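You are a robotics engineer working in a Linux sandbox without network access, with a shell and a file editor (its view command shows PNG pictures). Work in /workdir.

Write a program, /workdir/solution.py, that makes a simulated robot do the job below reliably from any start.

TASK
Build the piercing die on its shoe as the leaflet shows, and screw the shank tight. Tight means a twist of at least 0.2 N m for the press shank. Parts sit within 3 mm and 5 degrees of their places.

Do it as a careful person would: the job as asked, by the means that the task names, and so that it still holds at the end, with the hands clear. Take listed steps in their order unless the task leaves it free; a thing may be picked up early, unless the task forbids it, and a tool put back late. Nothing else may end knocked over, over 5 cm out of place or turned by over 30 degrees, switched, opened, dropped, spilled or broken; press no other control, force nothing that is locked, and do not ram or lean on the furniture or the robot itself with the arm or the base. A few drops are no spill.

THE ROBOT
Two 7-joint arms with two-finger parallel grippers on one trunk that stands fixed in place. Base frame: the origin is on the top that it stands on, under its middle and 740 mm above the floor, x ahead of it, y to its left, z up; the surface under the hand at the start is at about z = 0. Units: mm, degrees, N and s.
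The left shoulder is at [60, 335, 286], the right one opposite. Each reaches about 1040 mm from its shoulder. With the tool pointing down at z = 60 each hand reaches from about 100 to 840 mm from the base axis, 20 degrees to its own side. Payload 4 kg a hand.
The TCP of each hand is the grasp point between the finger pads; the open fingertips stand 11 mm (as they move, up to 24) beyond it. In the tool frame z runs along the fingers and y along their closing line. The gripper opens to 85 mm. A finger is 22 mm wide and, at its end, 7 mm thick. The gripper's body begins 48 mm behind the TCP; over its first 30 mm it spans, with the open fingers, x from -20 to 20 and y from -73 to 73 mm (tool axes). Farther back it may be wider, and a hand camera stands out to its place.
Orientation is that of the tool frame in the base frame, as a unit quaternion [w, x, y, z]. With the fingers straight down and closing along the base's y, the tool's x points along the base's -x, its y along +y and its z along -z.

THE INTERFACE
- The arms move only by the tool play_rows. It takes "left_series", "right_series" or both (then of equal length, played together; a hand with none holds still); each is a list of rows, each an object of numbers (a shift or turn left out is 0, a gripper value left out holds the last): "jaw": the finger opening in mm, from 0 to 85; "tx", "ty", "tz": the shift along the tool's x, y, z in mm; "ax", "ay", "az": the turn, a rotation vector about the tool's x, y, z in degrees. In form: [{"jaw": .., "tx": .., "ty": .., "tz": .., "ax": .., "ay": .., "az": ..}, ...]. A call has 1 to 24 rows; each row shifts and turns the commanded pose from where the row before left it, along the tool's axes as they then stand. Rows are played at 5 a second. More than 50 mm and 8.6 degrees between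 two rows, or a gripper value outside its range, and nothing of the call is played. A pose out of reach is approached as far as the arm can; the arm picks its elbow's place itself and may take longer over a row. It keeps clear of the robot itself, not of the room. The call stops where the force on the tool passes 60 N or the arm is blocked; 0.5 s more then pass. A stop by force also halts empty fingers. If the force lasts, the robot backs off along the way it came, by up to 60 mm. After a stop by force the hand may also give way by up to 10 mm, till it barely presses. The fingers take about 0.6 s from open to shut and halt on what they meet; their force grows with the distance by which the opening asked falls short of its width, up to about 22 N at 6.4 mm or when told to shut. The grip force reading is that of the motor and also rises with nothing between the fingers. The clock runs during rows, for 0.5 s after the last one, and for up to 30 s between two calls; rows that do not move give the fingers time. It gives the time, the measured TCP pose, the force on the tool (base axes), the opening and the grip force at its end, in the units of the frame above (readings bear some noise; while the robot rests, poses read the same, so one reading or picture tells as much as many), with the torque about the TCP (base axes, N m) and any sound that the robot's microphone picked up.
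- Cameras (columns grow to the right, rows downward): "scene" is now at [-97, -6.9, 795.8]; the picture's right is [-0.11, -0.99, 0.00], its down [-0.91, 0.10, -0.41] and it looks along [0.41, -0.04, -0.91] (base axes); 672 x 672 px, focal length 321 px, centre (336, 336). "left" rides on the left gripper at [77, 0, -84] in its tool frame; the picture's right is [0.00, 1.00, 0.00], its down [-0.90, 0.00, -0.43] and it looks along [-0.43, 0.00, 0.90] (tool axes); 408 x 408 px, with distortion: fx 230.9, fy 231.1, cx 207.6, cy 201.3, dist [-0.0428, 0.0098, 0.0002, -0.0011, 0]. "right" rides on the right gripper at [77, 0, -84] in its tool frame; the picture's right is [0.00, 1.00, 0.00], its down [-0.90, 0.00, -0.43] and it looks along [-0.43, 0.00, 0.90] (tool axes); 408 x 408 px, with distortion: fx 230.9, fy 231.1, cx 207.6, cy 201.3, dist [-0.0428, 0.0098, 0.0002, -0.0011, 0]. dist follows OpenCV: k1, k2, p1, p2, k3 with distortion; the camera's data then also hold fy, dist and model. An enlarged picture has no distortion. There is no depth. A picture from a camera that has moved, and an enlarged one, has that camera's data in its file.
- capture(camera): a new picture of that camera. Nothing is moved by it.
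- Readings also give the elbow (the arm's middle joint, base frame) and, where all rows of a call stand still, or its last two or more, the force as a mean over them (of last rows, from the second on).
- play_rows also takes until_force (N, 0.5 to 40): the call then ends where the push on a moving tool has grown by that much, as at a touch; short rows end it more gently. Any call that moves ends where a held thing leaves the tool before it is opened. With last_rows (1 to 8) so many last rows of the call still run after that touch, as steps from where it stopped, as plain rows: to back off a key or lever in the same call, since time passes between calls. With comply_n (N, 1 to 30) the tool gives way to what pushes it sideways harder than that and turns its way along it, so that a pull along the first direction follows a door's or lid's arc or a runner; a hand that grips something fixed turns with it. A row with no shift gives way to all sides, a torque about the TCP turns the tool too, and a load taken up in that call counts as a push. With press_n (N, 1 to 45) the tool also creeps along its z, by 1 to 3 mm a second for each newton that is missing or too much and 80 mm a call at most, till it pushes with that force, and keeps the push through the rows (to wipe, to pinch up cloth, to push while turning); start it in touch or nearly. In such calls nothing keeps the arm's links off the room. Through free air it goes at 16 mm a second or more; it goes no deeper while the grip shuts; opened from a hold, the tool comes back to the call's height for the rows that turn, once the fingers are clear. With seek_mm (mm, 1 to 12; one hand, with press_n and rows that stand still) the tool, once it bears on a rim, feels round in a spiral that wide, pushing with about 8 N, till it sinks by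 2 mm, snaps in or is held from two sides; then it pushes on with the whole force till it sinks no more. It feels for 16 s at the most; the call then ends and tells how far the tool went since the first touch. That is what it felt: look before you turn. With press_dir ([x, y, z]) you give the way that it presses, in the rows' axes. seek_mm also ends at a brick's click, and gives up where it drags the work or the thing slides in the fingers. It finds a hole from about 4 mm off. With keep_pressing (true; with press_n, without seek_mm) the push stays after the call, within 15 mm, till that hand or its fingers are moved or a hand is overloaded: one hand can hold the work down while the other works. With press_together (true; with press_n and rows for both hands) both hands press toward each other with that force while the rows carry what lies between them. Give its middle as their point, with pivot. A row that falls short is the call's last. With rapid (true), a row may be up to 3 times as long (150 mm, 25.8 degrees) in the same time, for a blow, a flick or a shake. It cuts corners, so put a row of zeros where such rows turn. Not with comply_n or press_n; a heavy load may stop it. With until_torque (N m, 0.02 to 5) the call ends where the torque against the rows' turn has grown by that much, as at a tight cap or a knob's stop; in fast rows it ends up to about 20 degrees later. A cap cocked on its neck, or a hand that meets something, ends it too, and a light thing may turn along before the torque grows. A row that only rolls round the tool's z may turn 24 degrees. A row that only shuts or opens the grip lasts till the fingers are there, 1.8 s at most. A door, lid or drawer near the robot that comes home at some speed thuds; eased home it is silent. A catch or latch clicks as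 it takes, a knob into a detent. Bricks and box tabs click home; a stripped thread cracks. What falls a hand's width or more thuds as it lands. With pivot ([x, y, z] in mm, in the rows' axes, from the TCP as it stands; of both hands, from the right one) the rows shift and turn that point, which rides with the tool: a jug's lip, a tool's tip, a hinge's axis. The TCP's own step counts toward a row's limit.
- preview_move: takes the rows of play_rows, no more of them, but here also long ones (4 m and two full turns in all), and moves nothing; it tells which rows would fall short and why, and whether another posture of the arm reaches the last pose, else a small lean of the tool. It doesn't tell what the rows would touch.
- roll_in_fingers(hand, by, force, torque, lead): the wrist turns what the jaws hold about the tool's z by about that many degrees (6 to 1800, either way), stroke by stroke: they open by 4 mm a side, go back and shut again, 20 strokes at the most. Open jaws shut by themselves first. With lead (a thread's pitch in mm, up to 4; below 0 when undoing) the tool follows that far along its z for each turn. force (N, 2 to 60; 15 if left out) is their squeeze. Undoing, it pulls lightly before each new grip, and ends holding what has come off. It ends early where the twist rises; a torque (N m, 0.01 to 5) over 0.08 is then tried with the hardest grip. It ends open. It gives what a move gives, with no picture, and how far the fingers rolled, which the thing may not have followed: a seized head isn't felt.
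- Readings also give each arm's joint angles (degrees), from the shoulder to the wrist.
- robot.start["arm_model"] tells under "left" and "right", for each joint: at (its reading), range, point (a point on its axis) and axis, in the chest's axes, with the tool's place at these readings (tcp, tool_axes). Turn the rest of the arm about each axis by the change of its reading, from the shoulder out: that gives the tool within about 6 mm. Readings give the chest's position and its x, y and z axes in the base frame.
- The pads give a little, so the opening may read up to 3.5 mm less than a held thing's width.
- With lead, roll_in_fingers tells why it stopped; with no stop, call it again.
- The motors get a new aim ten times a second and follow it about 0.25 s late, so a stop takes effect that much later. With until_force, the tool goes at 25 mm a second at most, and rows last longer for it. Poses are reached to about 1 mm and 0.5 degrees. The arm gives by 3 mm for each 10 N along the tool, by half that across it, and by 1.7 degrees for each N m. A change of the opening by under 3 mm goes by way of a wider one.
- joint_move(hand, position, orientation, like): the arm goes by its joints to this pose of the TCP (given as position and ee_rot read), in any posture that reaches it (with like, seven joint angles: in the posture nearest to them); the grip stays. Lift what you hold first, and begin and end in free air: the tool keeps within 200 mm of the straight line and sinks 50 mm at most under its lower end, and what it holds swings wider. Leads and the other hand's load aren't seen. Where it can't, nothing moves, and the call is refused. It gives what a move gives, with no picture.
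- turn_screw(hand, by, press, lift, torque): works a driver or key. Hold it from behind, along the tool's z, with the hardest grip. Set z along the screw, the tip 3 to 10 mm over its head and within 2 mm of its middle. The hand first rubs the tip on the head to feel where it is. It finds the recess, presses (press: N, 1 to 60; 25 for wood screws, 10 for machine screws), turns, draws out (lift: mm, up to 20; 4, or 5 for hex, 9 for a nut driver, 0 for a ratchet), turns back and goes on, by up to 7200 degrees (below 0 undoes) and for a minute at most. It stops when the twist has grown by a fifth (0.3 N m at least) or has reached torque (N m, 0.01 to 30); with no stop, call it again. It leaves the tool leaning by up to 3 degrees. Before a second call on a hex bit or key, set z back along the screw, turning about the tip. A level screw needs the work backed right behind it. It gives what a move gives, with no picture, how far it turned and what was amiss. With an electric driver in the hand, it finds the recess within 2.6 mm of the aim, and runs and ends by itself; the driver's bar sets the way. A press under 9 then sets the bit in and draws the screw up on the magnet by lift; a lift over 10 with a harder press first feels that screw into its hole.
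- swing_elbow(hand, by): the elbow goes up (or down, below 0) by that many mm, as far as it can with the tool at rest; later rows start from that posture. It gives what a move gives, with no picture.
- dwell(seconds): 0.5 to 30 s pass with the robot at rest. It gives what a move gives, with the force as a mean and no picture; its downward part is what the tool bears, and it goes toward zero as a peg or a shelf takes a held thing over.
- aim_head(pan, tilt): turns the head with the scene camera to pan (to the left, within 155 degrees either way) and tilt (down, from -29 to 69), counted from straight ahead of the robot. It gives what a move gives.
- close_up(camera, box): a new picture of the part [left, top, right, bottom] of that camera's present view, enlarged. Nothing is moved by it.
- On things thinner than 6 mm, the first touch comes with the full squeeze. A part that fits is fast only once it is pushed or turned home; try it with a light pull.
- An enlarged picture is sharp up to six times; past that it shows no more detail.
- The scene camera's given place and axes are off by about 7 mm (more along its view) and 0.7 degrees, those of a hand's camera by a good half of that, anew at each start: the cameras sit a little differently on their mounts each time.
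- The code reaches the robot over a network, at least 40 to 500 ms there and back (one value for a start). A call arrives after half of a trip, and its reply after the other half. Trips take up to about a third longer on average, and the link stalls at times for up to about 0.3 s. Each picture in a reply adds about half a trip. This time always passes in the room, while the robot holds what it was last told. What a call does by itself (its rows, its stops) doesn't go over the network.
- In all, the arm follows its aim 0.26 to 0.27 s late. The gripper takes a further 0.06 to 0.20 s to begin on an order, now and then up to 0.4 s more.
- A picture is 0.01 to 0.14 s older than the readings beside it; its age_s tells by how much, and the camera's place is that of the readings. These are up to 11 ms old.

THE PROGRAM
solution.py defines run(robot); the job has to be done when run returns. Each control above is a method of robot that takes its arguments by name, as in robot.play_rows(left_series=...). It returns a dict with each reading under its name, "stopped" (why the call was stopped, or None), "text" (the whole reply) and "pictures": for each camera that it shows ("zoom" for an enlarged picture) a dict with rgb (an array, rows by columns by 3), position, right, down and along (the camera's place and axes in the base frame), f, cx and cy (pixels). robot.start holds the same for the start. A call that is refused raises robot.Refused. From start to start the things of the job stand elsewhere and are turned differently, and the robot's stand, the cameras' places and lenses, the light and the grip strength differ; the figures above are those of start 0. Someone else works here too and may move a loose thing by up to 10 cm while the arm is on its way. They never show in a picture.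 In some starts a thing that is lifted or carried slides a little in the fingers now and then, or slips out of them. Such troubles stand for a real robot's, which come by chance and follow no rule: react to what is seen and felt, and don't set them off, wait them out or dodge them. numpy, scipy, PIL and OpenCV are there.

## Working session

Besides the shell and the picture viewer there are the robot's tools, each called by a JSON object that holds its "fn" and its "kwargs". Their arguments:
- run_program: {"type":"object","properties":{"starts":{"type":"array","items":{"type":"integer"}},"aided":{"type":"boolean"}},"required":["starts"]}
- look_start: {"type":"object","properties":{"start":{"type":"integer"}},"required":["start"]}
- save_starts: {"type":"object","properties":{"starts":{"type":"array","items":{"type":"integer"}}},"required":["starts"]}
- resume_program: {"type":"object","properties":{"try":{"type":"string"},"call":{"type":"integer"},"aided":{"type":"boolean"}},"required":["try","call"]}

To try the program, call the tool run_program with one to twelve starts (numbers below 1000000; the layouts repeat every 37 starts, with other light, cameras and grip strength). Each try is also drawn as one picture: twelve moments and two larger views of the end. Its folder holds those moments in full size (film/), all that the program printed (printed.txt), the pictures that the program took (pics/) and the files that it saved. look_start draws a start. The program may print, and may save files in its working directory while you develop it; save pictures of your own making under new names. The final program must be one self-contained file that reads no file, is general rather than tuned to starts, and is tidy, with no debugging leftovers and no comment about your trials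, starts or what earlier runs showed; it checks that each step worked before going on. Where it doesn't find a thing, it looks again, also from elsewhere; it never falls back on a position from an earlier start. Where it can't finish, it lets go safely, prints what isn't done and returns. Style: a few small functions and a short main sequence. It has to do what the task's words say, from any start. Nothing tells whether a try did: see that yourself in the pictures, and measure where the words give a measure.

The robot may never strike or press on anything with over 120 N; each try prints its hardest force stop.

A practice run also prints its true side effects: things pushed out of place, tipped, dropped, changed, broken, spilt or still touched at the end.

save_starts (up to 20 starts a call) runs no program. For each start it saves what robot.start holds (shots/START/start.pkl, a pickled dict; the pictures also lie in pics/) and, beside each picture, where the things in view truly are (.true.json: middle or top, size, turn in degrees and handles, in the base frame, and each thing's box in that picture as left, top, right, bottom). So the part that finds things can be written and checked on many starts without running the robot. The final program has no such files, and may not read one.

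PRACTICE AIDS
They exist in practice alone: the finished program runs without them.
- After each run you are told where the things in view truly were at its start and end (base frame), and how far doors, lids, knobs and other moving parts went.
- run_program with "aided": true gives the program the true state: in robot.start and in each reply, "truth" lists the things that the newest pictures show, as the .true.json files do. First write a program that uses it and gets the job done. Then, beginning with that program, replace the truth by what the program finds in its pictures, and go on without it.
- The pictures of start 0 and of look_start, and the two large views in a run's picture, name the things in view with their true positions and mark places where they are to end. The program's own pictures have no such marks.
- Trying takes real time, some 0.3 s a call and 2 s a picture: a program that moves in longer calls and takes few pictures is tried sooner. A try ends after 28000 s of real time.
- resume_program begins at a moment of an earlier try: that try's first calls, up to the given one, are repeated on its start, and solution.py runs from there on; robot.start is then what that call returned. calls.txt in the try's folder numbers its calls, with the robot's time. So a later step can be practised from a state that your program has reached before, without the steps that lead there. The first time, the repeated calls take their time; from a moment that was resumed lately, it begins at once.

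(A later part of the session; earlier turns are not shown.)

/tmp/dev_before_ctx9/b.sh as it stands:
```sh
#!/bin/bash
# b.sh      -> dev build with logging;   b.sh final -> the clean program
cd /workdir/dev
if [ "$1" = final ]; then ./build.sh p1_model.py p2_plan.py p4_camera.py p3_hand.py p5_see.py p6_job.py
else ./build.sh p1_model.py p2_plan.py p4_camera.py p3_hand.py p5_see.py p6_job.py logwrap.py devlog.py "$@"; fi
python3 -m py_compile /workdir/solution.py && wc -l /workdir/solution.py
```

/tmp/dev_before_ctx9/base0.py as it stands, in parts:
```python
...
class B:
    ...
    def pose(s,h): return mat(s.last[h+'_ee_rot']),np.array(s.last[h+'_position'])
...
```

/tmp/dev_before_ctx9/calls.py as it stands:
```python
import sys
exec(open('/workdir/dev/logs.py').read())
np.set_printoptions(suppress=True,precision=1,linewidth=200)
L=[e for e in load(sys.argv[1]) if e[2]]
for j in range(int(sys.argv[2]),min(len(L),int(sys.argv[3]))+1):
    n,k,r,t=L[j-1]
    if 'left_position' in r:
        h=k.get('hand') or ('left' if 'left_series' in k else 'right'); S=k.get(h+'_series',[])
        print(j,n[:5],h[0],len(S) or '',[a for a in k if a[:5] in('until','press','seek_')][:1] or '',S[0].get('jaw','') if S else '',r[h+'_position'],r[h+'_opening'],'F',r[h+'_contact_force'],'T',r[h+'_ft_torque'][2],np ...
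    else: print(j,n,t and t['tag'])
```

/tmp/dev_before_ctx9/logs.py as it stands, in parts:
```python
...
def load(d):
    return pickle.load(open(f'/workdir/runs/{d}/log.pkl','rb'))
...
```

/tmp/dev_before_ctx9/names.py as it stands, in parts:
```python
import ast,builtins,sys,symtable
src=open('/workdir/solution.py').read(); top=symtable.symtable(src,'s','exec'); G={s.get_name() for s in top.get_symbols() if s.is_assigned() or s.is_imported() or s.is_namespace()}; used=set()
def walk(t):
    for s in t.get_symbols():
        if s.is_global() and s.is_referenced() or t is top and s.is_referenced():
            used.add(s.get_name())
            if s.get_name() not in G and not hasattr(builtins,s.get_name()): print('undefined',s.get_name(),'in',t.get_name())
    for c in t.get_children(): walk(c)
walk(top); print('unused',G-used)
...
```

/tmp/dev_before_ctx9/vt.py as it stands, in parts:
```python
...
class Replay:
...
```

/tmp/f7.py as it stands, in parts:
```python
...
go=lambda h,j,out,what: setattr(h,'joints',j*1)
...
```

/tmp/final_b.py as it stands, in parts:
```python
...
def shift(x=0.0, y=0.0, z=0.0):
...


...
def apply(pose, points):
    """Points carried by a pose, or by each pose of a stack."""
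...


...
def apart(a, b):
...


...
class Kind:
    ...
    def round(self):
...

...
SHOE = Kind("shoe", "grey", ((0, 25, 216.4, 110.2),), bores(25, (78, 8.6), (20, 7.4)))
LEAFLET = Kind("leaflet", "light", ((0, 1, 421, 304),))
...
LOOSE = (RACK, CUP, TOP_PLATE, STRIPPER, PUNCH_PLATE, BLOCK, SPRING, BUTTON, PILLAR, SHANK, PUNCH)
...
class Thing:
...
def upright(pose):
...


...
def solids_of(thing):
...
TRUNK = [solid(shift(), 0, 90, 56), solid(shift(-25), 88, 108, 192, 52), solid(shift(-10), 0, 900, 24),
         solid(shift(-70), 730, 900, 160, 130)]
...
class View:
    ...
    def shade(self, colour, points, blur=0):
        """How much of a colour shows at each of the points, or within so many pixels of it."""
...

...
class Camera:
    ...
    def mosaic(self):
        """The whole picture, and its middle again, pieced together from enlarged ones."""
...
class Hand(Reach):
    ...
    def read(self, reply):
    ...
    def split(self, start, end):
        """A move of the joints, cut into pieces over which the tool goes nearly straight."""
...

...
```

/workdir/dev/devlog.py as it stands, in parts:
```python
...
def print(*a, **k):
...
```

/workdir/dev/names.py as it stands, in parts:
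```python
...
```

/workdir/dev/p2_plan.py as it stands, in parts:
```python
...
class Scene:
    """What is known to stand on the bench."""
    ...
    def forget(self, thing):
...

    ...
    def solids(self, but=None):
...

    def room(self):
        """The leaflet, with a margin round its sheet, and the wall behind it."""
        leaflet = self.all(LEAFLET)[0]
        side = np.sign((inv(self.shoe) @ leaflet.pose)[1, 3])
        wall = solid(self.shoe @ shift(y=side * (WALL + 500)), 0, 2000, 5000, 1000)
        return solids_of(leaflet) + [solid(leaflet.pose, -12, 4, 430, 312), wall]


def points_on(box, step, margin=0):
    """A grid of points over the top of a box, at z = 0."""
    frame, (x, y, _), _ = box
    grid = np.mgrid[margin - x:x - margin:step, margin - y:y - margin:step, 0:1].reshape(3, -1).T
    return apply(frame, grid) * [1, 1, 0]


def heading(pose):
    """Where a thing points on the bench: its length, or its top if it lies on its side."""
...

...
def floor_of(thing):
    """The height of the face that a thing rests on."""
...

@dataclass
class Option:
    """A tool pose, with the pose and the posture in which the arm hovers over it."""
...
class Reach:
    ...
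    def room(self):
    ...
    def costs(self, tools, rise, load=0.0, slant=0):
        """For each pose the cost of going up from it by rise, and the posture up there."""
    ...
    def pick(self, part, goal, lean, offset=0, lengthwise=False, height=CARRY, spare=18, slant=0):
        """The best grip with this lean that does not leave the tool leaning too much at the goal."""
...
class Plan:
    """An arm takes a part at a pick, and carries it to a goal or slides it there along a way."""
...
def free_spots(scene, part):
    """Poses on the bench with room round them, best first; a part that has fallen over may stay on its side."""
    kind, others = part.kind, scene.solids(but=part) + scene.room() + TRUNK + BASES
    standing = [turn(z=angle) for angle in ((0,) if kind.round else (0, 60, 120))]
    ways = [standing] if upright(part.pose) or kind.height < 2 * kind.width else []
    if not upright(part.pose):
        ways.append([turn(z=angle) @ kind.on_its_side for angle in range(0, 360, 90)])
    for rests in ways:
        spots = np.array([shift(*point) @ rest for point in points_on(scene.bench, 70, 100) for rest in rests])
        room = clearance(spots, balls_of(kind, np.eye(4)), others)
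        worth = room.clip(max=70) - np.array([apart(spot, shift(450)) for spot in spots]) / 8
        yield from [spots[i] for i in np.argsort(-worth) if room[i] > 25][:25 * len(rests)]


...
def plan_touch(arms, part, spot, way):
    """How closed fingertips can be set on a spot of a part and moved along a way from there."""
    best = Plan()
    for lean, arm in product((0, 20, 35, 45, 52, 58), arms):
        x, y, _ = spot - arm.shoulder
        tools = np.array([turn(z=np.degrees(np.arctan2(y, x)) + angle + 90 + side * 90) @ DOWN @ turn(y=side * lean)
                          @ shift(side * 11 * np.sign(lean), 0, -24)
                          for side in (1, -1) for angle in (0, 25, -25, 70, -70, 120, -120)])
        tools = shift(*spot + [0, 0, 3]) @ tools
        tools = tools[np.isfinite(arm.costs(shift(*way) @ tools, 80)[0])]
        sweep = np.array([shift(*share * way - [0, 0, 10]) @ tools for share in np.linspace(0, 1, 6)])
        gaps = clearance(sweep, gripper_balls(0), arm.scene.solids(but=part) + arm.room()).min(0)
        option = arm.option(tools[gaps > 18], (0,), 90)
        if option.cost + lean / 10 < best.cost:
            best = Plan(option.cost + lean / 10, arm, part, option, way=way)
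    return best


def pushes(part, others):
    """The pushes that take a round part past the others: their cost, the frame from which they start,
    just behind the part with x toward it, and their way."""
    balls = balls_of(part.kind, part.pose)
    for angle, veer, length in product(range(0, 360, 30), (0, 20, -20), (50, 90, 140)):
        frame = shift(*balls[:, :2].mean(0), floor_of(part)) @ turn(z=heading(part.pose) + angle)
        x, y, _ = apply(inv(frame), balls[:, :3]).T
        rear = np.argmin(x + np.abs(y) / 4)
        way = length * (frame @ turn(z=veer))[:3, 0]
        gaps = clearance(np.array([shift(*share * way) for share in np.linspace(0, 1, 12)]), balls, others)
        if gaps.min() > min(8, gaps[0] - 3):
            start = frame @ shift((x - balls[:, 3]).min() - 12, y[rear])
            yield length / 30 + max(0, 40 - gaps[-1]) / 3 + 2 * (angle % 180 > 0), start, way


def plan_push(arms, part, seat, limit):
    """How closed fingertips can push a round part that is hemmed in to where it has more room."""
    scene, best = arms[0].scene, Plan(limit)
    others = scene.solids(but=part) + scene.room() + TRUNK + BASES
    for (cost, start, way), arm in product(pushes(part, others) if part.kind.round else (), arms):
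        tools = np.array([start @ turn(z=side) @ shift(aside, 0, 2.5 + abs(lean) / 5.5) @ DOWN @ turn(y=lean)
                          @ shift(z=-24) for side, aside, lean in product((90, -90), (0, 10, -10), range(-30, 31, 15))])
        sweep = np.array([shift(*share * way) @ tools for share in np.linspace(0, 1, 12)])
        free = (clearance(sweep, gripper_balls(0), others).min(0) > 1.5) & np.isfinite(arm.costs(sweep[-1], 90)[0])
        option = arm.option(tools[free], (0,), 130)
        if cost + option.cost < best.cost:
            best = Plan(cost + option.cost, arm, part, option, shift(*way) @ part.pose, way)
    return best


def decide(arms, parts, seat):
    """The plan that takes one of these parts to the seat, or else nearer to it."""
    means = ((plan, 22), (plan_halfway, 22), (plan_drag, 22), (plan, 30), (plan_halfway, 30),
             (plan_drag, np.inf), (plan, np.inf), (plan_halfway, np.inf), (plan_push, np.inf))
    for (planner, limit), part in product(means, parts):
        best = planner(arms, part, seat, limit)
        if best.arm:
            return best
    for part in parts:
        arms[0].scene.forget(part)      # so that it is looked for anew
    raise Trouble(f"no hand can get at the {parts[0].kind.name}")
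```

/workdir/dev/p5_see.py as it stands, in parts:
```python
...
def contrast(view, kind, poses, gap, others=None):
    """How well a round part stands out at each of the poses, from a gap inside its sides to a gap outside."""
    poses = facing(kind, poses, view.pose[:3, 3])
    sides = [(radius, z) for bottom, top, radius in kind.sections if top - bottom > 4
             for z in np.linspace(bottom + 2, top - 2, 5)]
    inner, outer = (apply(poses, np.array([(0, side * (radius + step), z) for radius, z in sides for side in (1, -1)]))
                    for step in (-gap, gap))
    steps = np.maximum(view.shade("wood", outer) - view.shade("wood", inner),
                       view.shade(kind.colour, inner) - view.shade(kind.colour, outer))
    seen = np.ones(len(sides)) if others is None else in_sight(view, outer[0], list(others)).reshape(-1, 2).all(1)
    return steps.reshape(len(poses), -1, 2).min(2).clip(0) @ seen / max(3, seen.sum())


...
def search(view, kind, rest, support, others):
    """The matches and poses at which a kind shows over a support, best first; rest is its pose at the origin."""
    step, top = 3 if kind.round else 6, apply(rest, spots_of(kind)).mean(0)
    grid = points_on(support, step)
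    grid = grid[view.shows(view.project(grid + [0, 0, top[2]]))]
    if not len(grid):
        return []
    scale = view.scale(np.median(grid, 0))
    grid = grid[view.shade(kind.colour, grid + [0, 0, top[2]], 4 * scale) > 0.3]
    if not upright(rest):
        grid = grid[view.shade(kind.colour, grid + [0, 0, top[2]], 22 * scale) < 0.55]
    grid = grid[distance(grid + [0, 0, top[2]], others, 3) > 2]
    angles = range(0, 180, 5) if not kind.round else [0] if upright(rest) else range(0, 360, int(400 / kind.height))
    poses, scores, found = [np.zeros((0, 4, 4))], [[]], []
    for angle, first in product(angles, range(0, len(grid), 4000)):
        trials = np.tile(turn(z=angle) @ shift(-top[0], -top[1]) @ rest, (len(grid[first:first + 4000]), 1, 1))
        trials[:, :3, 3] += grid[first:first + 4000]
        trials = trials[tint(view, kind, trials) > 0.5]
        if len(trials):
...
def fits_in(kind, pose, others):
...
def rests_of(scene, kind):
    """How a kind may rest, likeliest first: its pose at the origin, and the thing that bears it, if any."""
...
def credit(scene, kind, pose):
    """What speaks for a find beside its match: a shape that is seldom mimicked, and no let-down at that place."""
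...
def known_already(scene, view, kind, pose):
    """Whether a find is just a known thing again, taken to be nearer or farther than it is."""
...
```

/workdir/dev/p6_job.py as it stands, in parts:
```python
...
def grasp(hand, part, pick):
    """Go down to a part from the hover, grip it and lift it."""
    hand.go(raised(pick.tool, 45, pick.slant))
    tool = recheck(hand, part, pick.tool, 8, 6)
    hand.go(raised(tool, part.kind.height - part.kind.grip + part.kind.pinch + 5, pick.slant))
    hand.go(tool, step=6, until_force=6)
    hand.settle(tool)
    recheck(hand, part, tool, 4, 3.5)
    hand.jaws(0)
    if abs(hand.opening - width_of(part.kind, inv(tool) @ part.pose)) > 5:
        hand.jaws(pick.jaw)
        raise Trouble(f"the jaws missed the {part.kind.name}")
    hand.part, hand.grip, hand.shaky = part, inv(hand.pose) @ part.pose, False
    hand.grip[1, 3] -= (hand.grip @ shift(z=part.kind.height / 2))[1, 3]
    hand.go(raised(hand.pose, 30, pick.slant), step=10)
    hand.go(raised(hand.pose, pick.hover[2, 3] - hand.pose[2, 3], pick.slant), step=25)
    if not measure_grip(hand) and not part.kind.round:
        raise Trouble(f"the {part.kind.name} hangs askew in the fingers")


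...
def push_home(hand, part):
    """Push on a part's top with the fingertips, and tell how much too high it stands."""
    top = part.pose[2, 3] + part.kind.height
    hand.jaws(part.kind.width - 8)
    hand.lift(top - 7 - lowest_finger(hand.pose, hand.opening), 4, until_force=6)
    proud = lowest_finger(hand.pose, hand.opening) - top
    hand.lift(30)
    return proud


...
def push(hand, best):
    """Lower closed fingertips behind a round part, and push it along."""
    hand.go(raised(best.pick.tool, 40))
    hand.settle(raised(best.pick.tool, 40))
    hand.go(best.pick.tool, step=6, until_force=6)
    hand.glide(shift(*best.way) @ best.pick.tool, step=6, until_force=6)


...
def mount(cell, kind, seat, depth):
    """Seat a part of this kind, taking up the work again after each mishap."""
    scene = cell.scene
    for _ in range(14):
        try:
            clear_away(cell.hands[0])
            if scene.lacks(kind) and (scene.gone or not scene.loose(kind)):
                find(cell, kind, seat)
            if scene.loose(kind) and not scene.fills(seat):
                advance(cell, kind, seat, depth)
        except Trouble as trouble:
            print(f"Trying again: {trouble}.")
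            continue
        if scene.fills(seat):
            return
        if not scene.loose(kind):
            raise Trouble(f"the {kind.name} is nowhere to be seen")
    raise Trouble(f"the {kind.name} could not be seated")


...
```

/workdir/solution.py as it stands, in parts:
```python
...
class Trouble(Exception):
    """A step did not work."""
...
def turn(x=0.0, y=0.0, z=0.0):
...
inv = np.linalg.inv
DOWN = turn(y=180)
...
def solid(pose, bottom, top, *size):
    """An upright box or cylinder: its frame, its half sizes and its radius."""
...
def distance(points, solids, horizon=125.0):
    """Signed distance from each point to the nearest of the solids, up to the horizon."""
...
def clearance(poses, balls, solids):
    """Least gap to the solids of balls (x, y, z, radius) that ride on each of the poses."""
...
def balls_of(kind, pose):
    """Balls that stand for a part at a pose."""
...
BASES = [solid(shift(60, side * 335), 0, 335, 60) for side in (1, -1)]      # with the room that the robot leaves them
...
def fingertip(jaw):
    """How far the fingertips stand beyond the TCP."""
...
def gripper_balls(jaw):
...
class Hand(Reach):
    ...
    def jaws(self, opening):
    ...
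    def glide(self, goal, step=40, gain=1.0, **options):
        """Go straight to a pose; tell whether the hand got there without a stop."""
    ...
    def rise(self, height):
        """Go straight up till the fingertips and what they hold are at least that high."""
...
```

```bash
cd /workdir; export OMP_NUM_THREADS=1; cp dev/p5_see.py /tmp/p5_old.py; python3 - <<'E'
p='dev/p5_see.py'; s=open(p).read()
s=s.replace('''from a gap inside its sides to a gap outside."""''','''from a gap inside its sides to a gap outside.
    As it may lie against something, one side will do where the bench shows beyond both its ends."""''')
s=s.replace('''                       view.shade(kind.colour, inner) - view.shade(kind.colour, outer))
''','''                       view.shade(kind.colour, inner) - view.shade(kind.colour, outer))
    steps, past = steps.reshape(len(poses), -1, 2).clip(0), gap + kind.width / 4
    ends = view.shade("wood", apply(poses, np.array([(0, 0, -past), (0, 0, kind.height + past)]))).min(1)
''')
s=s.replace('''    return steps.reshape(len(poses), -1, 2).min(2).clip(0) @ seen / max(3, seen.sum())''','''    return np.maximum(steps.min(2) @ seen / max(3, seen.sum()), 0.95 * ends * steps.mean(1).max(1) ** 2)''')
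s=s.replace("22 * scale) < 0.55]","22 * scale) < 0.7]")
open(p,'w').write(s)
E
python3 /tmp/h2.py
cat > /tmp/h5.py <<'E'
exec(open('/workdir/dev/vt.py').read())
import os,glob
K={k.name:k for k in LOOSE+(SHOE,LEAFLET)}
if not os.path.exists('/tmp/finds.pkl'):
    out=[]
    for f in sorted(glob.glob('/workdir/runs/*/log.pkl'))[::-1]:
        d=f.split('/')[-2]
        if d<'023': break
        L=[e for e in load(d) if e[2]]; seen=set()
        for i,e in enumerate(L):
            if e[0]=='capture' and e[3] and e[3]['tag']=='find' and e[3].get('gone') and K[e[3]['gone'][-1][0]].lying and e[3]['gone'][-1][0] not in seen:
                seen.add(e[3]['gone'][-1][0]); out.append((d,i+1,L[i:i+7]))
    pickle.dump(out,open('/tmp/finds.pkl','wb'))
if len(sys.argv)>1: exec(open(sys.argv[1]).read())
for d,i,E in pickle.load(open('/tmp/finds.pkl','rb')):
    tag=E[0][3]; c=Camera(Replay([pic(e[2]) for e in E]),'scene'); c.fix=tag['fix']; v=c.mosaic()[1]; k=K[tag['gone'][-1][0]]
    sc=Scene(); sc.things=[Thing(K[n],p,s) for n,p,s in tag['things']]; sc.bench=tag['bench']; sc.astray={k}; F=[]; t0=time.time()
    for rest,b in rests_of(sc,k): F+=[(m+credit(sc,k,p),p) for m,p in search(v,k,rest,solids_of(b)[0] if b else sc.bench,sc.solids(but=b)+TRUNK) if fits_in(k,p,sc.solids(but=b)) and not known_already(sc,v,k,p)]
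    F.sort(key=lambda f:-f[0]); mid=lambda p:p@shift(z=k.height/2); F.append((0,shift(9999)))
    print(d[:3]+d[9:],i,k.name[-6:],'%.2f'%F[0][0],mid(F[0][1])[:2,3].round(),round(heading(F[0][1]))*(not upright(F[0][1])),'else %.2f'%max([0]+[m for m,p in F if apart(mid(p),mid(F[0][1]))>40]),'%.0fs'%(time.time()-t0),flush=True)
E
timeout 250 python3 /tmp/h5.py > /tmp/o1.txt 2>&1 &
sleep 25; timeout 250 python3 /tmp/h5.py /tmp/p5_old.py > /tmp/o2.txt 2>&1; wait; paste -d'|' /tmp/o2.txt <(cut -d' ' -f4- /tmp/o1.txt) | sed 's/  */ /g'
```

```text
head scale 1.4 ['0.66', '0.41'] contrast 0.95 shade [0.8] 0.50 rough 0.28 found [(0.66, array([330., -67.])), (0.47, array([327., -10.]))]
521 scale 2.3 ['0.75', '0.25'] contrast 1.00 shade [0.8] 0.11 rough 0.24 found [(0.76, array([330., -67.])), (0.49, array([339.,  27.]))]
535 scale 1.1 ['0.65', '0.50'] contrast 0.92 shade [0.9] 0.24 rough 0.19 found [(0.63, array([331., -67.])), (0.6, array([ 503., -270.]))]
545 scale 0.7 ['0.00', '0.00'] contrast 0.00 shade [1.] 0.99 rough 0.07 found []
false 0.6217655764765148
03175 149 button 0.98 [313. 389.] -109 else 0.00 2s|0.98 [313. 389.] -111 else 0.00 2s
03175 309 pillar 0.95 [307. 388.] 72 else 0.41 9s|0.95 [307. 388.] 72 else 0.43 12s
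03175 424 spring 0.92 [321. -35.] 90 else 0.28 2s|0.92 [321. -35.] 90 else 0.28 1s
03175 720 shank 0.71 [317. 51.] -113 else 0.36 5s|shank 0.69 [317. 50.] -114 else 0.41 7s
03174 231 pillar 0.95 [329. 272.] 108 else 0.44 8s|0.95 [329. 272.] 108 else 0.50 13s
03174 350 spring 0.87 [322. -38.] 89 else 0.31 1s|0.93 [324. -38.] 89 else 0.31 2s
03174 524 punch 0.59 [426. 60.] 179 else 0.35 4s|punch 0.66 [329. -39.] 92 else 0.42 5s
03173 159 button 0.76 [325. 5.] 93 else 0.00 1s|0.76 [326. 5.] 90 else 0.00 2s
03173 377 pillar 0.71 [318. 52.] -85 else 0.37 8s|0.86 [318. 52.] -85 else 0.43 12s
03172 147 button 0.81 [204. -96.] 85 else 0.00 2s|0.83 [204. -96.] 87 else 0.00 2s
03172 299 pillar 0.94 [316. 233.] 86 else 0.39 9s|0.94 [316. 233.] 86 else 0.49 13s
03172 411 spring 1.00 [311. 235.] 87 else 0.30 1s|1.00 [311. 235.] 87 else 0.30 1s
03172 543 punch 0.79 [234. -90.] 90 else 0.38 4s|punch 0.79 [234. -90.] 90 else 0.53 5s
03172 638 shank 0.84 [227. -92.] 90 else 0.42 4s|shank 0.82 [227. -90.] 91 else 0.42 7s
02847 108 button 0.00 [9999. 0.] 0 else 0.00 0s|0.00 [9999. 0.] 0 else 0.00 0s
02828 109 button 0.96 [676. 137.] 10 else 0.00 1s|0.96 [676. 137.] 9 else 0.00 1s
02453 368 punch 0.82 [108. -62.] 0 else 0.48 3s|punch 0.82 [108. -62.] 0 else 0.48 3s
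02452 238 spring 1.00 [ 253. -198.] 0 else 0.34 1s|1.00 [ 253. -198.] 0 else 0.34 1s
02442 449 shank 0.83 [ 230. -247.] 98 else 0.38 3s|shank 0.83 [ 230. -247.] 98 else 0.41 7s
02360 478 shank 0.63 [ 393. -127.] 0 else 0.37 4s|shank 0.63 [ 393. -127.] 0 else 0.42 8s
02355 127 button 0.84 [155. 378.] 0 else 0.00 2s|0.84 [155. 378.] 0 else 0.00 2s
```

```bash
cd /workdir; export OMP_NUM_THREADS=1; python3 - <<'E'
p='dev/p2_plan.py'; s=open(p).read()
a=s.index('def pushes('); b=s.index('def decide(')
s=s[:a]+'''def escapes(part, others):
    """How a round part can slide past the others: the cost, a frame just behind it with x toward it, and the way."""
    balls = balls_of(part.kind, part.pose)
    for angle, veer, length in product(range(0, 360, 30), (0, 15, -15), (50, 100, 170)):
        frame = shift(*balls[:, :2].mean(0), floor_of(part)) @ turn(z=heading(part.pose) + angle)
        x, y, _ = apply(inv(frame), balls[:, :3]).T
        way = length * (frame @ turn(z=veer))[:3, 0]
        gaps = clearance(swept(shift(), way), balls, others)
        if gaps.min() > min(8, gaps[0] - 3):
            start = frame @ shift((x - balls[:, 3]).min() - 12, y[np.argmin(x + np.abs(y) / 4)])
            yield length / 40 + max(0, 40 - gaps[-1]) / 3 + 2 * (angle % 180 > 0), start, way


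def pushes(part, others):
    """The pushes in which the fingertips meet enough of a round part, and nothing else: cost, tool poses and way."""
    face = np.mgrid[-11:11:9j, 0:1, 12:23:5].reshape(3, 9, -1).T
    for (cost, start, way), aside, lean in product(escapes(part, others), (0, 6, -6, 10, -10), range(-30, 31, 15)):
        tool = start @ shift(0, aside, 2.5 + abs(lean) / 5.5) @ turn(z=90) @ DOWN @ turn(y=lean) @ shift(z=-24)
        met = (distance(apply(swept(tool, 45 * way / np.linalg.norm(way))[:, None], face), solids_of(part)) < -0.5)
        share = met.any((0, 1)).mean()
        if share > 0.2:
            tools = np.array([tool, tool @ turn(z=180)])
            free = clearance(swept(tools, way), gripper_balls(0), others).min(0) > 1.5
            yield cost + 3 / share + abs(lean) / 15, tools[free], way


def plan_push(arms, part, seat, limit):
    """How closed fingertips can push a round part that is hemmed in to where it has more room."""
    scene, best = arms[0].scene, Plan(limit)
    others = scene.solids(but=part) + scene.room() + TRUNK + BASES
    for (cost, tools, way), arm in product(pushes(part, others) if part.kind.round else (), arms):
        if len(tools) and cost < best.cost:
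            option = arm.option(tools[np.isfinite(arm.costs(shift(*way) @ tools, 90)[0])], (0,), 130)
            if cost + option.cost < best.cost:
                best = Plan(cost + option.cost, arm, part, option, shift(*way) @ part.pose, way)
    return best


'''+s[b:]
s=s.replace("met = (distance(apply(swept(tool, 45 * way / np.linalg.norm(way))[:, None], face), solids_of(part)) < -0.5)","met = distance(apply(swept(tool, 45 * way / np.linalg.norm(way))[:, None], face), solids_of(part)) < -0.5")
s=s.replace('''@dataclass
class Option:''','''def swept(poses, way):
    """A pose, or a stack of them, at steps along a straight way."""
    return np.array([shift(*share * way) @ poses for share in np.linspace(0, 1, 16)])


@dataclass
class Option:''')
s=s.replace("sweep = np.array([shift(*share * way - [0, 0, 10]) @ tools for share in np.linspace(0, 1, 6)])","sweep = swept(shift(z=-10) @ tools, way)")
# one name for all that stands in a part's way
s=s.replace('''def points_on(box''','''def points_on(box''')
s=s.replace('''        return solids_of(leaflet) + [solid(leaflet.pose, -12, 4, 430, 312), wall]
''','''        return solids_of(leaflet) + [solid(leaflet.pose, -12, 4, 430, 312), wall]

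    def round_about(self, part):
        """All that may stand in a part's way on the bench."""
        return self.solids(but=part) + self.room() + TRUNK + BASES
''')
s=s.replace("scene.solids(but=part) + scene.room() + TRUNK + BASES","scene.round_about(part)")
s=s.replace('''    scene, best = arms[0].scene, Plan(limit)
    others = scene.round_about(part)
''','''    others, best = arms[0].scene.round_about(part), Plan(limit)
''')
open(p,'w').write(s)

p='dev/p6_job.py'; s=open(p).read()
s=s.replace("    hand.glide(shift(*best.way) @ best.pick.tool, step=6, until_force=6)","    hand.go(shift(*best.way) @ best.pick.tool, step=6, until_force=6)")
s=s.replace('''        hand.jaws(pick.jaw)
        raise Trouble(f"the jaws missed''','''        hand.jaws(pick.jaw)
        hand.scene.forget(part)
        raise Trouble(f"the jaws missed''')
s=s.replace('''    top = part.pose[2, 3] + part.kind.height
    hand.jaws(part.kind.width - 8)
''','''    top = part.pose[2, 3] + part.kind.height
    hand.rise(top + 12)
    hand.jaws(part.kind.width - 8)
    edge = hand.pose @ shift(np.clip(-30 * hand.pose[2, 0], -10, 10), 0, fingertip(hand.opening))
    hand.go(shift(*(part.pose - edge)[:2, 3]) @ hand.pose)
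''')
s=s.replace("for _ in range(14):","for _ in range(18):")
open(p,'w').write(s)
E
dev/b.sh final; python3 dev/names.py; awk 'length>120' solution.py
sed -i "s/' DRAG' if b.way is not None/' DRAG%s'%b.way[:2].round() if b.way is not None/" /tmp/f2.py
A="12 18 21 30 33 40 50 53 54 62 67 83 96 119 124"; B="1000 1016 1021 1027 1031 1039 1047 1071 1102 1103 1110 1111"
timeout 560 python3 /tmp/f7.py s $B > /tmp/o7.txt 2>&1 & timeout 560 python3 /tmp/f7.py s $A | sed 's/  */ /g'; wait; cat /tmp/o7.txt | sed 's/  */ /g'; python3 dev/calls.py 031_start72 330 339
```

```text
1645 /workdir/solution.py
unused {'run'}
unused members set()
12 L25 die button [ 256. -130.] 169 press shank gap 0 ['r c15 l-30 DRAG[-50. -3.]', 'l c2 l-0 STAGE', 'l c9 l40 STAGE', 'l c5 l10'] 12s
18 L18 die button [237. 218.] -28 pillar holder gap 7 ['r c17 l-30 DRAG[-52. 85.]', 'r c17 l20 STAGE', 'r c9 l40 STAGE', 'r c4 l-0'] 13s
21 L9 round punch [330. 19.] -94 shoe gap 0 ['l c17 l0 DRAG[-18. 98.]', 'l c1 l-0 STAGE', 'r c12 l40'] 7s
30 L3 guide pillar [442. 306.] -78 pillar holder gap 0 ['l c23 l-0 DRAG[-23. 45.]', 'l c12 l0 DRAG[-45. 89.]', 'r c8 l40'] 7s
33 L16 round punch [374. 55.] -144 shoe gap 0 ['r c20 l-15 DRAG[ 7. 49.]', 'r c10 l40'] 8s
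40 L2 press shank [508. 16.] -97 leaflet gap 0 ['l c25 l15 DRAG[-24. 168.]', 'r c9 l-0 STAGE', 'r c16 l-40'] 6s
50 L9 die spring [ 416. -254.] 86 shoe gap 0 ['FAIL'] 5s
53 L9 round punch [320. -38.] -82 shoe gap 0 ['l c17 l-0 DRAG[ -21. -169.]', 'r c13 l40'] 6s
54 L0 round punch [464. -95.] 101 shoe gap 1 ['r c18 l-0 DRAG[ 12. 170.]', 'l c16 l40'] 7s
62 L18 press shank [ 240. -129.] 8 shoe gap 9 ['l c13 l-0 DRAG[ 13. -99.]', 'l c8 l40'] 5s
67 L17 guide pillar [189. 67.] 6 pillar holder gap 0 ['l c23 l-0 DRAG[49. -8.]', 'FAIL'] 7s
83 L23 guide pillar [287. 166.] -14 pillar holder gap 0 ['l c22 l0 DRAG[-35. -36.]', 'r c10 l-0 STAGE', 'l c13 l40 BEHIND'] 4s
96 L7 round punch [352. 121.] 94 pillar holder gap 1 ['l c15 l-0 DRAG[ 45. -22.]', 'l c1 l-0 STAGE', 'r c11 l40'] 6s
119 L13 guide pillar [140. 140.] -7 pillar holder gap 0 ['r c14 l0 DRAG[ 79. -61.]', 'r c7 l40'] 4s
124 L33 round punch [230. 2.] -94 shoe gap 0 ['r c21 l0 DRAG[-32. 167.]', 'l c18 l-40'] 7s
bad 2 of 15
1000 L9 die button [317. -16.] -49 shoe gap 0 ['l c14 l-0 DRAG[ 7. 100.]', 'r c9 l40 STAGE', 'r c3 l-0'] 9s
1016 L21 guide pillar [354. 44.] 141 pillar holder gap 0 ['r c16 l-0 DRAG[-100. 137.]', 'r c5 l-20 STAGE', 'r c12 l50 BEHIND'] 5s
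1021 L5 guide pillar [458. 51.] 67 pillar holder gap 0 ['r c22 l-0 DRAG[ 6. -50.]', 'r c8 l-0 STAGE', 'l c15 l-50 BEHIND'] 3s
1027 L20 die button [262. -91.] -34 shoe gap 4 ['l c15 l-0 DRAG[-19. 98.]', 'l c9 l40 STAGE', 'l c4 l-0'] 7s
1031 L8 round punch [137. 367.] 3 robot gap 36 ['FAIL'] 3s
1039 L17 round punch [438. 80.] -48 shoe gap 0 ['r c15 l15 DRAG[ 45. -89.]', 'r c9 l40'] 7s
1047 L17 press shank [779. 19.] 127 shoe gap 6 ['l c14 l15 DRAG[39. 92.]', 'l c4 l20 STAGE', 'r c9 l40'] 6s
1071 L28 round punch [352. 125.] 166 shoe gap 0 ['r c13 l0 DRAG[86. 52.]', 'r c18 l40'] 9s
1102 L21 round punch [496. -41.] -46 leaflet gap 1 ['r c26 l15 DRAG[-43. 26.]', 'r c11 l10 STAGE', 'r c13 l40'] 9s
1103 L28 die spring [46. 56.] 170 robot gap 0 ['r c13 l-15 DRAG[-91. 42.]', 'l c16 l-40 BEHIND'] 6s
1110 L24 die spring [548. -96.] -46 leaflet gap 0 ['r c24 l15 DRAG[ 35. -36.]', 'r c24 l0 DRAG[-35. 36.]', 'l c24 l-15 DRAG[ 35. -36.]', 'r c24 l0 DRAG[-35. 36.]', 'l c24 l-15 DRAG[ 35. -36.]', 'LOOP'] 23s
1111 L28 round punch [320. 134.] -152 shoe gap 1 ['r c11 l0 DRAG[74. 68.]', 'l c3 l-0 STAGE', 'l c10 l40'] 9s
bad 2 of 12
330 play_ l 1   [350.4, -152.5, 120.5] 15.5 F [-0.4, 0.7, -1.0] T 0.03  
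331 play_ l 1   [349.3, -151.2, 119.7] 15.5 F [0.3, -0.7, -2.1] T 0.0  
332 play_ l 6 ['until_force']  [350.0, -151.7, 94.2] 15.5 F [-2.1, 0.7, 1.1] T -0.03  
333 play_ l 1  26.0 [350.2, -151.7, 94.2] 25.8 F [0.7, -0.2, -0.2] T 0.0  
334 play_ l 3   [350.5, -150.9, 143.6] 25.8 F [0.0, 0.1, 0.0] T -0.04  
335 close_up seated
336 play_ l 1  8.0 [350.8, -151.0, 143.7] 8.4 F [-0.3, 0.2, 0.3] T -0.02  
337 play_ l 1 ['until_force']  [350.8, -151.0, 143.8] 8.4 F [0.3, 0.3, -0.7] T 0.0  
338 play_ l 2   [349.7, -151.2, 172.6] 8.4 F [-0.9, -0.2, 0.3] T 0.01  
339 play_ l 1   [350.2, -151.0, 176.9] 8.4 F [0.1, 0.4, 0.0] T -0.04  
```

```bash
cd /workdir; ls; ls dev; cat dev/b.sh; wc -l dev/p*.py solution.py
```

```text
__pycache__
dev
pics
runs
shots
solution.py
start0
aided.py
b.sh
base0.py
build.sh
calls.py
devlog.py
e1.py
e10.py
e11.py
e2.py
e3.py
e4.py
e5.py
e6.py
e7.py
e8.py
e9.py
final_b.txt
last.sh
layouts
logs.py
logwrap.py
mock.py
mont.py
names.py
p1_model.py
p2_plan.py
p3_hand.py
p4_camera.py
p5_see.py
p6_job.py
truth.py
v0.py
vt.py
#!/bin/bash
# b.sh      -> dev build with logging;   b.sh final -> the clean program
cd /workdir/dev
if [ "$1" = final ]; then ./build.sh p1_model.py p2_plan.py p4_camera.py p3_hand.py p5_see.py p6_job.py
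else ./build.sh p1_model.py p2_plan.py p4_camera.py p3_hand.py p5_see.py p6_job.py logwrap.py devlog.py "$@"; fi
python3 -m py_compile /workdir/solution.py && wc -l /workdir/solution.py
   259 dev/p1_model.py
   405 dev/p2_plan.py
   144 dev/p3_hand.py
   147 dev/p4_camera.py
   337 dev/p5_see.py
   353 dev/p6_job.py
  1645 solution.py
  3290 total
```

```bash
cd /workdir; cat dev/p6_job.py
```

```text
# ---------------------------------------------------------------- looking round

class Cell:
    """The robot at its bench. The hand that is at work comes first; the other one is parked."""

    def __init__(self, robot):
        self.robot, self.scene = robot, Scene()
        self.hands = [Hand(robot, name, self.scene) for name in ("left", "right")]
        self.head = Camera(robot, "scene")

    def use(self, hand):
        if hand is not self.hands[0]:
            self.hands[0].park()
            self.hands.reverse()
        return hand


def park_at_start(cell):
    """Park both arms before the room is known: they stay within the space that they have."""
    for hand in cell.hands:
        tools, links = forward(hand.shoulder, hand.joints[None])
        points = np.vstack([links[0], tools[0, :3, 3]])
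        side = max(410, (points[:, 1] * hand.side).max() + 60)
        hand.park(TRUNK + hand.other_arm[:2] + [solid(shift(), -200, 220, 5000, 5000),
                                                solid(shift(y=hand.side * (side + 530)), 0, 2000, 5000, 1000),
                                                solid(shift(points[:, 0].max() + 650), 0, 2000, 1000, 5000)])


def find_shoe(cell):
    """Map the bench, the shoe and the leaflet with the head camera; return the view that showed them."""
    scene = cell.scene
    for pan, tilt in ((0, 56), (15, 60), (-15, 52)):
        cell.robot.aim_head(pan=pan, tilt=tilt)
        whole, sharp = cell.head.mosaic()
        scene.bench = bench_in(whole)
        for _, pose in search(sharp, SHOE, shift(), scene.bench, TRUNK):
            if (seeming_shoe(sharp, pose)[0] or 0) > SEEN:
                scene.things += [Thing(SHOE, pose), Thing(LEAFLET, leaflet_in(whole, pose))]
                return sharp
    raise Trouble("the shoe is nowhere to be seen")


def views_of_shoe(hand):
    """Pictures of the bare shoe, taken over either end of it with the wrist rolled three ways."""
    shoe, views = hand.scene.shoe, []
    for roll, end, back in ((-90, 70, 150), (0, -70, 190), (0, 70, 150), (90, -70, 150)):
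        vantage = hand.vantage((shoe @ shift(end, 0, SHOE.height))[:3, 3], back, roll)
        if vantage.cost < np.inf:
            hand.travel(vantage.joints, vantage.tool)
            views += [hand.look(SHOE, shoe, 25)] + [hand.look(BUTTON, shoe @ shift(x, 0, 15), 50) for x in (55, -55)]
    return views


def get_ready(cell):
    park_at_start(cell)
    views = {cell.head: [find_shoe(cell)]}
    for hand in list(cell.hands):
        views[hand.camera] = views_of_shoe(cell.use(hand))
    calibrate(cell.scene.all(SHOE)[0], views)


def views_of_bench(cell):
    """The head's view of the bench, then the hands' views, first of where the head sees least of it."""
    cell.hands[0].park()
    whole, sharp = cell.head.mosaic()
    cell.scene.all(LEAFLET)[0].pose = leaflet_in(whole, cell.scene.shoe)
    yield sharp
    points = points_on(cell.scene.bench, 160, 140)
    for point in points[np.argsort(whole.shade("wood", points, 15))]:
        vantage, hand = min(((hand.vantage(point, 230), hand) for hand in cell.hands), key=lambda each: each[0].cost)
        if vantage.cost < np.inf:
            with suppress(Trouble):
                cell.use(hand).travel(vantage.joints, vantage.tool)
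                yield hand.look(CUP, shift(*point), 90)


def find(cell, kind, seat):
    """Look till all the parts of a kind are known; one that slipped may have fallen into the seat."""
    scene = cell.scene
    for view in views_of_bench(cell):
        if scene.gone and not scene.fills(seat) and in_seat(view, kind, seat, scene.solids()) > SEEN:
            scene.things.append(Thing(kind, seat, seated=True))
        review(scene, view)
        if scene.lacks(kind) and kind not in scene.astray:
            scene.astray.add(kind)
            discover(scene, view, kind)
        if not scene.lacks(kind):
            return


def locate(hand, part, reach):
    """Measure a part's place, which is known to about that many mm, from close by."""
    view, others = hand.look(part.kind, part.pose, reach + 4), hand.scene.solids(but=part)
    if match(view, part.kind, part.pose, others) is not None:
        score, part.pose = refit(view, part.kind, part.pose, reach, others)
        if score < SEEN - 0.2:
            hand.scene.forget(part)
            raise Trouble(f"the {part.kind.name} is not where it was")


def recheck(hand, part, tool, reach, leeway):
    """Look at a part once more, and return where a tool pose that was meant for it has to be now."""
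    grip = inv(tool) @ part.pose
    locate(hand, part, reach)
    if apart(part.pose @ inv(grip), tool) > leeway:
        hand.scene.forget(part)
        raise Trouble(f"the {part.kind.name} has moved")
    return part.pose @ inv(grip)


def measure_grip(hand):
    """Measure how the held part sits in the fingers: it may have sunk or, in a shaky grip, turned."""
    kind, pose, across = hand.part.kind, hand.pose @ hand.grip, hand.pose[:3, 1]
    sway, pitch = (4, 9) if hand.shaky else (0.6, 0.3 if kind.round else 1.5)
    view, axes = hand.look(kind, pose, 12), np.c_[np.cross(across, (0, 0, 1)), across, (0, 0, 1)]
    pose = fit(view, kind, pose, (sway, 0.5, 12 if upright(pose) else 4, 0.3, pitch, 0.5), axes=axes)
    seen = (match(view, kind, pose) or 0) > 0.2
    if seen:
        risen = 0 if hand.shaky else max(0, (pose - hand.pose @ hand.grip)[2, 3] - 1)
        hand.grip = inv(hand.pose) @ shift(z=-risen) @ pose
    return seen


# ---------------------------------------------------------------- handling a part

def approach(cell, seat, parts):
    """Bring a hand over one of the parts, look at it and its neighbours, and return the plan for it."""
    best = decide(cell.hands, sorted(parts, key=lambda part: apart(part.pose, seat)), seat)
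    for _ in range(4):
        hand, part = cell.use(best.arm), best.part
        hand.jaws(best.pick.jaw)
        hand.travel(best.pick.joints, best.pick.hover)
        review(cell.scene, hand.look(part.kind, part.pose, 90))
        if part not in cell.scene.things:
            raise Trouble(f"the {part.kind.name} is not where it was")
        locate(hand, part, 12)
        best = decide(cell.hands, [part], seat)
        if best.arm is hand and np.abs(best.pick.joints - hand.joints).max() < 20:
            if abs(hand.opening - best.pick.jaw) > 4:
                hand.jaws(best.pick.jaw)
            hand.go(best.pick.hover)
            return best
    raise Trouble(f"no steady plan was found for the {part.kind.name}")


def grasp(hand, part, pick):
    """Go down to a part from the hover, grip it and lift it."""
    hand.go(raised(pick.tool, 45, pick.slant))
    tool = recheck(hand, part, pick.tool, 8, 6)
    hand.go(raised(tool, part.kind.height - part.kind.grip + part.kind.pinch + 5, pick.slant))
    hand.go(tool, step=6, until_force=6)
    hand.settle(tool)
    recheck(hand, part, tool, 4, 3.5)
    hand.jaws(0)
    if abs(hand.opening - width_of(part.kind, inv(tool) @ part.pose)) > 5:
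        hand.jaws(pick.jaw)
        hand.scene.forget(part)
        raise Trouble(f"the jaws missed the {part.kind.name}")
    hand.part, hand.grip, hand.shaky = part, inv(hand.pose) @ part.pose, False
    hand.grip[1, 3] -= (hand.grip @ shift(z=part.kind.height / 2))[1, 3]
    hand.go(raised(hand.pose, 30, pick.slant), step=10)
    hand.go(raised(hand.pose, pick.hover[2, 3] - hand.pose[2, 3], pick.slant), step=25)
    if not measure_grip(hand) and not part.kind.round:
        raise Trouble(f"the {part.kind.name} hangs askew in the fingers")


def aim(hand, goal, depth):
    """The tool pose at which the held part is let go at its goal, with the hand turned as it is,
    and how far the part has slid in by then."""
    tools = releases(hand.part.kind, goal, hand.grip)
    tool = tools[np.argmin(np.abs(tools - hand.pose)[:, :3, :3].sum((1, 2)))]
    return tool, max(0, goal[2, 3] + depth - (tool @ hand.grip)[2, 3])


def pressing(hand, force):
    """The options of a call in which the tool pushes straight down."""
    return {"press_n": force, "press_dir": (-hand.pose[2, :3]).tolist()}


def put(hand, goal, depth):
    """Carry the held part over its goal, ease it down by depth, and let go."""
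    part = hand.part
    place = hand.place(part, hand.grip, goal)
    if place.cost == np.inf:
        raise Trouble(f"the hand cannot set the {part.kind.name} down as it holds it")
    hand.travel(place.joints, place.hover)
    for _ in range(3):
        tool, entry = aim(hand, goal, depth)
        hand.go(shift(z=entry + 22) @ tool, step=30)
        measure_grip(hand)
        tool, entry = aim(hand, goal, depth)
        hand.go(shift(z=entry + 6) @ tool, step=10)
        hand.settle(shift(z=entry + 6) @ tool)
        hand.glide(shift(z=-1) @ tool, step=5, until_force=7)
        leeway = max(1.7, entry - 8) if depth else 5
        if depth and hand.pose[2, 3] > tool[2, 3] + min(3, leeway):
            hand.play([{}, {}], seek_mm=3, **pressing(hand, 10))
        if hand.pose[2, 3] < tool[2, 3] + leeway:
            break
        hand.lift(entry + 10 + tool[2, 3] - hand.pose[2, 3], 8)
        hand.shaky = True
    else:
        raise Trouble(f"the {part.kind.name} does not go in")
    part.pose, hand.part = goal, None
    hand.jaws(place.jaw)
    hand.go(shift(z=50) @ hand.pose, step=20)


def push_home(hand, part):
    """Push on a part's top with the fingertips, and tell how much too high it stands."""
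    top = part.pose[2, 3] + part.kind.height
    hand.rise(top + 12)
    hand.jaws(part.kind.width - 8)
    edge = hand.pose @ shift(np.clip(-30 * hand.pose[2, 0], -10, 10), 0, fingertip(hand.opening))
    hand.go(shift(*(part.pose - edge)[:2, 3]) @ hand.pose)
    hand.lift(top - 7 - lowest_finger(hand.pose, hand.opening), 4, until_force=6)
    proud = lowest_finger(hand.pose, hand.opening) - top
    hand.lift(30)
    return proud


def confirm(hand, part):
    """Make sure that the part under the hand sits in its seat: by sight or, in doubt, by touch."""
    kind, scene = part.kind, hand.scene
    view = hand.look(kind, part.pose, 15)
    proud = 0 if in_seat(view, kind, part.pose, scene.solids(but=part)) > SEEN else push_home(hand, part)
    if proud < -4 or tint(view, kind, part.pose[None])[0] < 0.15:
        scene.forget(part)
        raise Trouble(f"the {kind.name} is not in its seat")
    if proud > 2.5:
        part.pose = shift(z=proud) @ part.pose
        raise Trouble(f"the {kind.name} stands too high")
    part.seated = True


def drag(hand, best):
    """Press closed fingertips on a flat part, or into a hole of it, and draw it along."""
    hand.go(shift(z=6) @ best.pick.tool)
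    hand.settle(shift(z=3) @ best.pick.tool)
    if hand.glide(shift(z=-best.part.kind.height - 3) @ best.pick.tool, step=3, until_force=5):
        raise Trouble(f"the fingertips missed the {best.part.kind.name}")
    hand.play([{}, {}], **pressing(hand, 8))
    hand.glide(shift(*best.way) @ hand.pose, step=7, **pressing(hand, 8))


def push(hand, best):
    """Lower closed fingertips behind a round part, and push it along."""
    hand.go(raised(best.pick.tool, 40))
    hand.settle(raised(best.pick.tool, 40))
    hand.go(best.pick.tool, step=6, until_force=6)
    hand.go(shift(*best.way) @ best.pick.tool, step=6, until_force=6)


def clear_away(hand):
    """Set down whatever the hand holds, and lift the hand."""
    hand.rise(CARRY - 10)
    for spot in free_spots(hand.scene, hand.part) if hand.part else ():
        if hand.place(hand.part, hand.grip, spot).cost < np.inf:
            put(hand, spot, 0)
            hand.rise(CARRY - 10)
            return


# ---------------------------------------------------------------- the job

# The leaflet's steps: the part, x and z of its foot in the shoe's frame, and how far it slides in.
STEPS = ((BLOCK, 0, 25, 29), (BUTTON, 20, 25, 16), (BUTTON, -20, 25, 16), (STRIPPER, 0, 41, 13),
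         (PILLAR, 78, 5, 20), (PILLAR, -78, 5, 20), (SPRING, 78, 30, 97), (SPRING, -78, 30, 97),
         (PUNCH_PLATE, 0, 80, 47), (PUNCH, 20, 49, 47), (PUNCH, -20, 49, 47), (TOP_PLATE, 0, 96, 31),
         (SHANK, 0, 96, 16))
TWIST, TIGHT = 0.35, 0.23   # N m to which the shank is rolled, and N m from which it counts as tight
PITCH, THREAD = 1.5, 10     # the lead of its thread, and how far it screws in


def advance(cell, kind, seat, depth):
    """Bring a part of this kind into the seat, or else nearer to it."""
    best = approach(cell, seat, cell.scene.loose(kind))
    if best.way is not None:
        (push if kind.round else drag)(best.arm, best)
        best.part.pose = best.goal
        return
    grasp(best.arm, best.part, best.pick)
    if kind is BUTTON and best.part.pose[2, 3] > BLOCK.height:
        raise Trouble("the die button may have stood askew, so it goes on the bench first")
    put(best.arm, best.goal, depth if best.goal is seat else 0)
    if best.goal is seat:
        confirm(best.arm, best.part)


def mount(cell, kind, seat, depth):
    """Seat a part of this kind, taking up the work again after each mishap."""
    scene = cell.scene
    for _ in range(18):
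        try:
            clear_away(cell.hands[0])
            if scene.lacks(kind) and (scene.gone or not scene.loose(kind)):
                find(cell, kind, seat)
            if scene.loose(kind) and not scene.fills(seat):
                advance(cell, kind, seat, depth)
        except Trouble as trouble:
            print(f"Trying again: {trouble}.")
            continue
        if scene.fills(seat):
            return
        if not scene.loose(kind):
            raise Trouble(f"the {kind.name} is nowhere to be seen")
    raise Trouble(f"the {kind.name} could not be seated")


def twist_of(reply):
    """The twist at which rolling has stopped; 0 if it has not."""
    why = reply["stopped"] or ""
    told = re.search(r"([\d.]+) N m", why)
    return float(told[1]) if told else TWIST * ("rose to the torque asked" in why)


def tighten(cell):
    """Grip the shank from straight above and roll it home; check its twist and its height."""
    shank = cell.scene.all(SHANK)[0]
    cell.hands[0].rise(CARRY + 30)
    pick, hand = min(((hand.pick(shank, shank.pose, 0), hand) for hand in cell.hands), key=lambda each: each[0].cost)
    if pick.cost == np.inf:
        raise Trouble("no hand can get over the shank")
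    cell.use(hand).jaws(pick.jaw)
    hand.travel(pick.joints, shift(z=20) @ pick.hover)
    hand.go(pick.tool, step=6, until_force=6)
    hand.settle(pick.tool)
    rolls = (hand.read(cell.robot.roll_in_fingers(hand=hand.name, by=1800, torque=TWIST, lead=PITCH)) for _ in range(8))
    tight = any(twist_of(reply) > TIGHT for reply in rolls)
    hand.go(shift(z=50) @ hand.pose, step=20)
    if not tight:
        raise Trouble("the shank does not get tight")
    shank.pose = shift(z=-THREAD) @ shank.pose
    confirm(hand, shank)


def run(robot):
    cell, steps = Cell(robot), list(STEPS)
    try:
        get_ready(cell)
        while steps:
            kind, x, z, depth = steps[0]
            mount(cell, kind, cell.scene.shoe @ shift(x, 0, z), depth)
            steps.pop(0)
        tighten(cell)
        print("The die is built and its shank is tight.")
    except (Trouble, robot.Refused) as trouble:
        print(f"Stopped: {trouble}. Not done:", ", ".join([step[0].name for step in steps] + ["tightening the shank"]))
    with suppress(Trouble, robot.Refused):
        clear_away(cell.hands[0])
        cell.hands[0].rise(CARRY + 50)
```

```bash
cd /workdir; export OMP_NUM_THREADS=1; (timeout 400 python3 /tmp/f2.py all 7 14 2>&1 | tail -20) & (dev/b.sh && timeout 400 python3 dev/mock.py 3 120 2>&1 | tail -15); wait; dev/b.sh final; python3 dev/names.py
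```

```text
1744 /workdir/solution.py
The die is built and its shank is tight.
que asked for
   seated m 0 err [-0. -0. -9.] 0 call 360
>> The die is built and its shank is tight. call 360 clock 385

7 18s [('die block', ['r c14 l35 DRAG[ 50. -87.]', 'r c7 l20']), ('top plate', ['l c19 l45 DRAG[-87. -50.]', 'l c18 l35 DRAG[-100.    0.]', 'l c14 l30'])]
14 51s [('die button', ['l c8 l30 STAGE', 'l c3 l-0']), ('punch plate', ['r c7 l20 DRAG[-150.    0.]', 'r c2 l10']), ('top plate', ['l c9 l52 DRAG[-130.  -75.]', 'l c6 l35 DRAG[-130.  -75.]', 'r c7 l20'])]
1645 /workdir/solution.py
unused {'run'}
unused members set()
```

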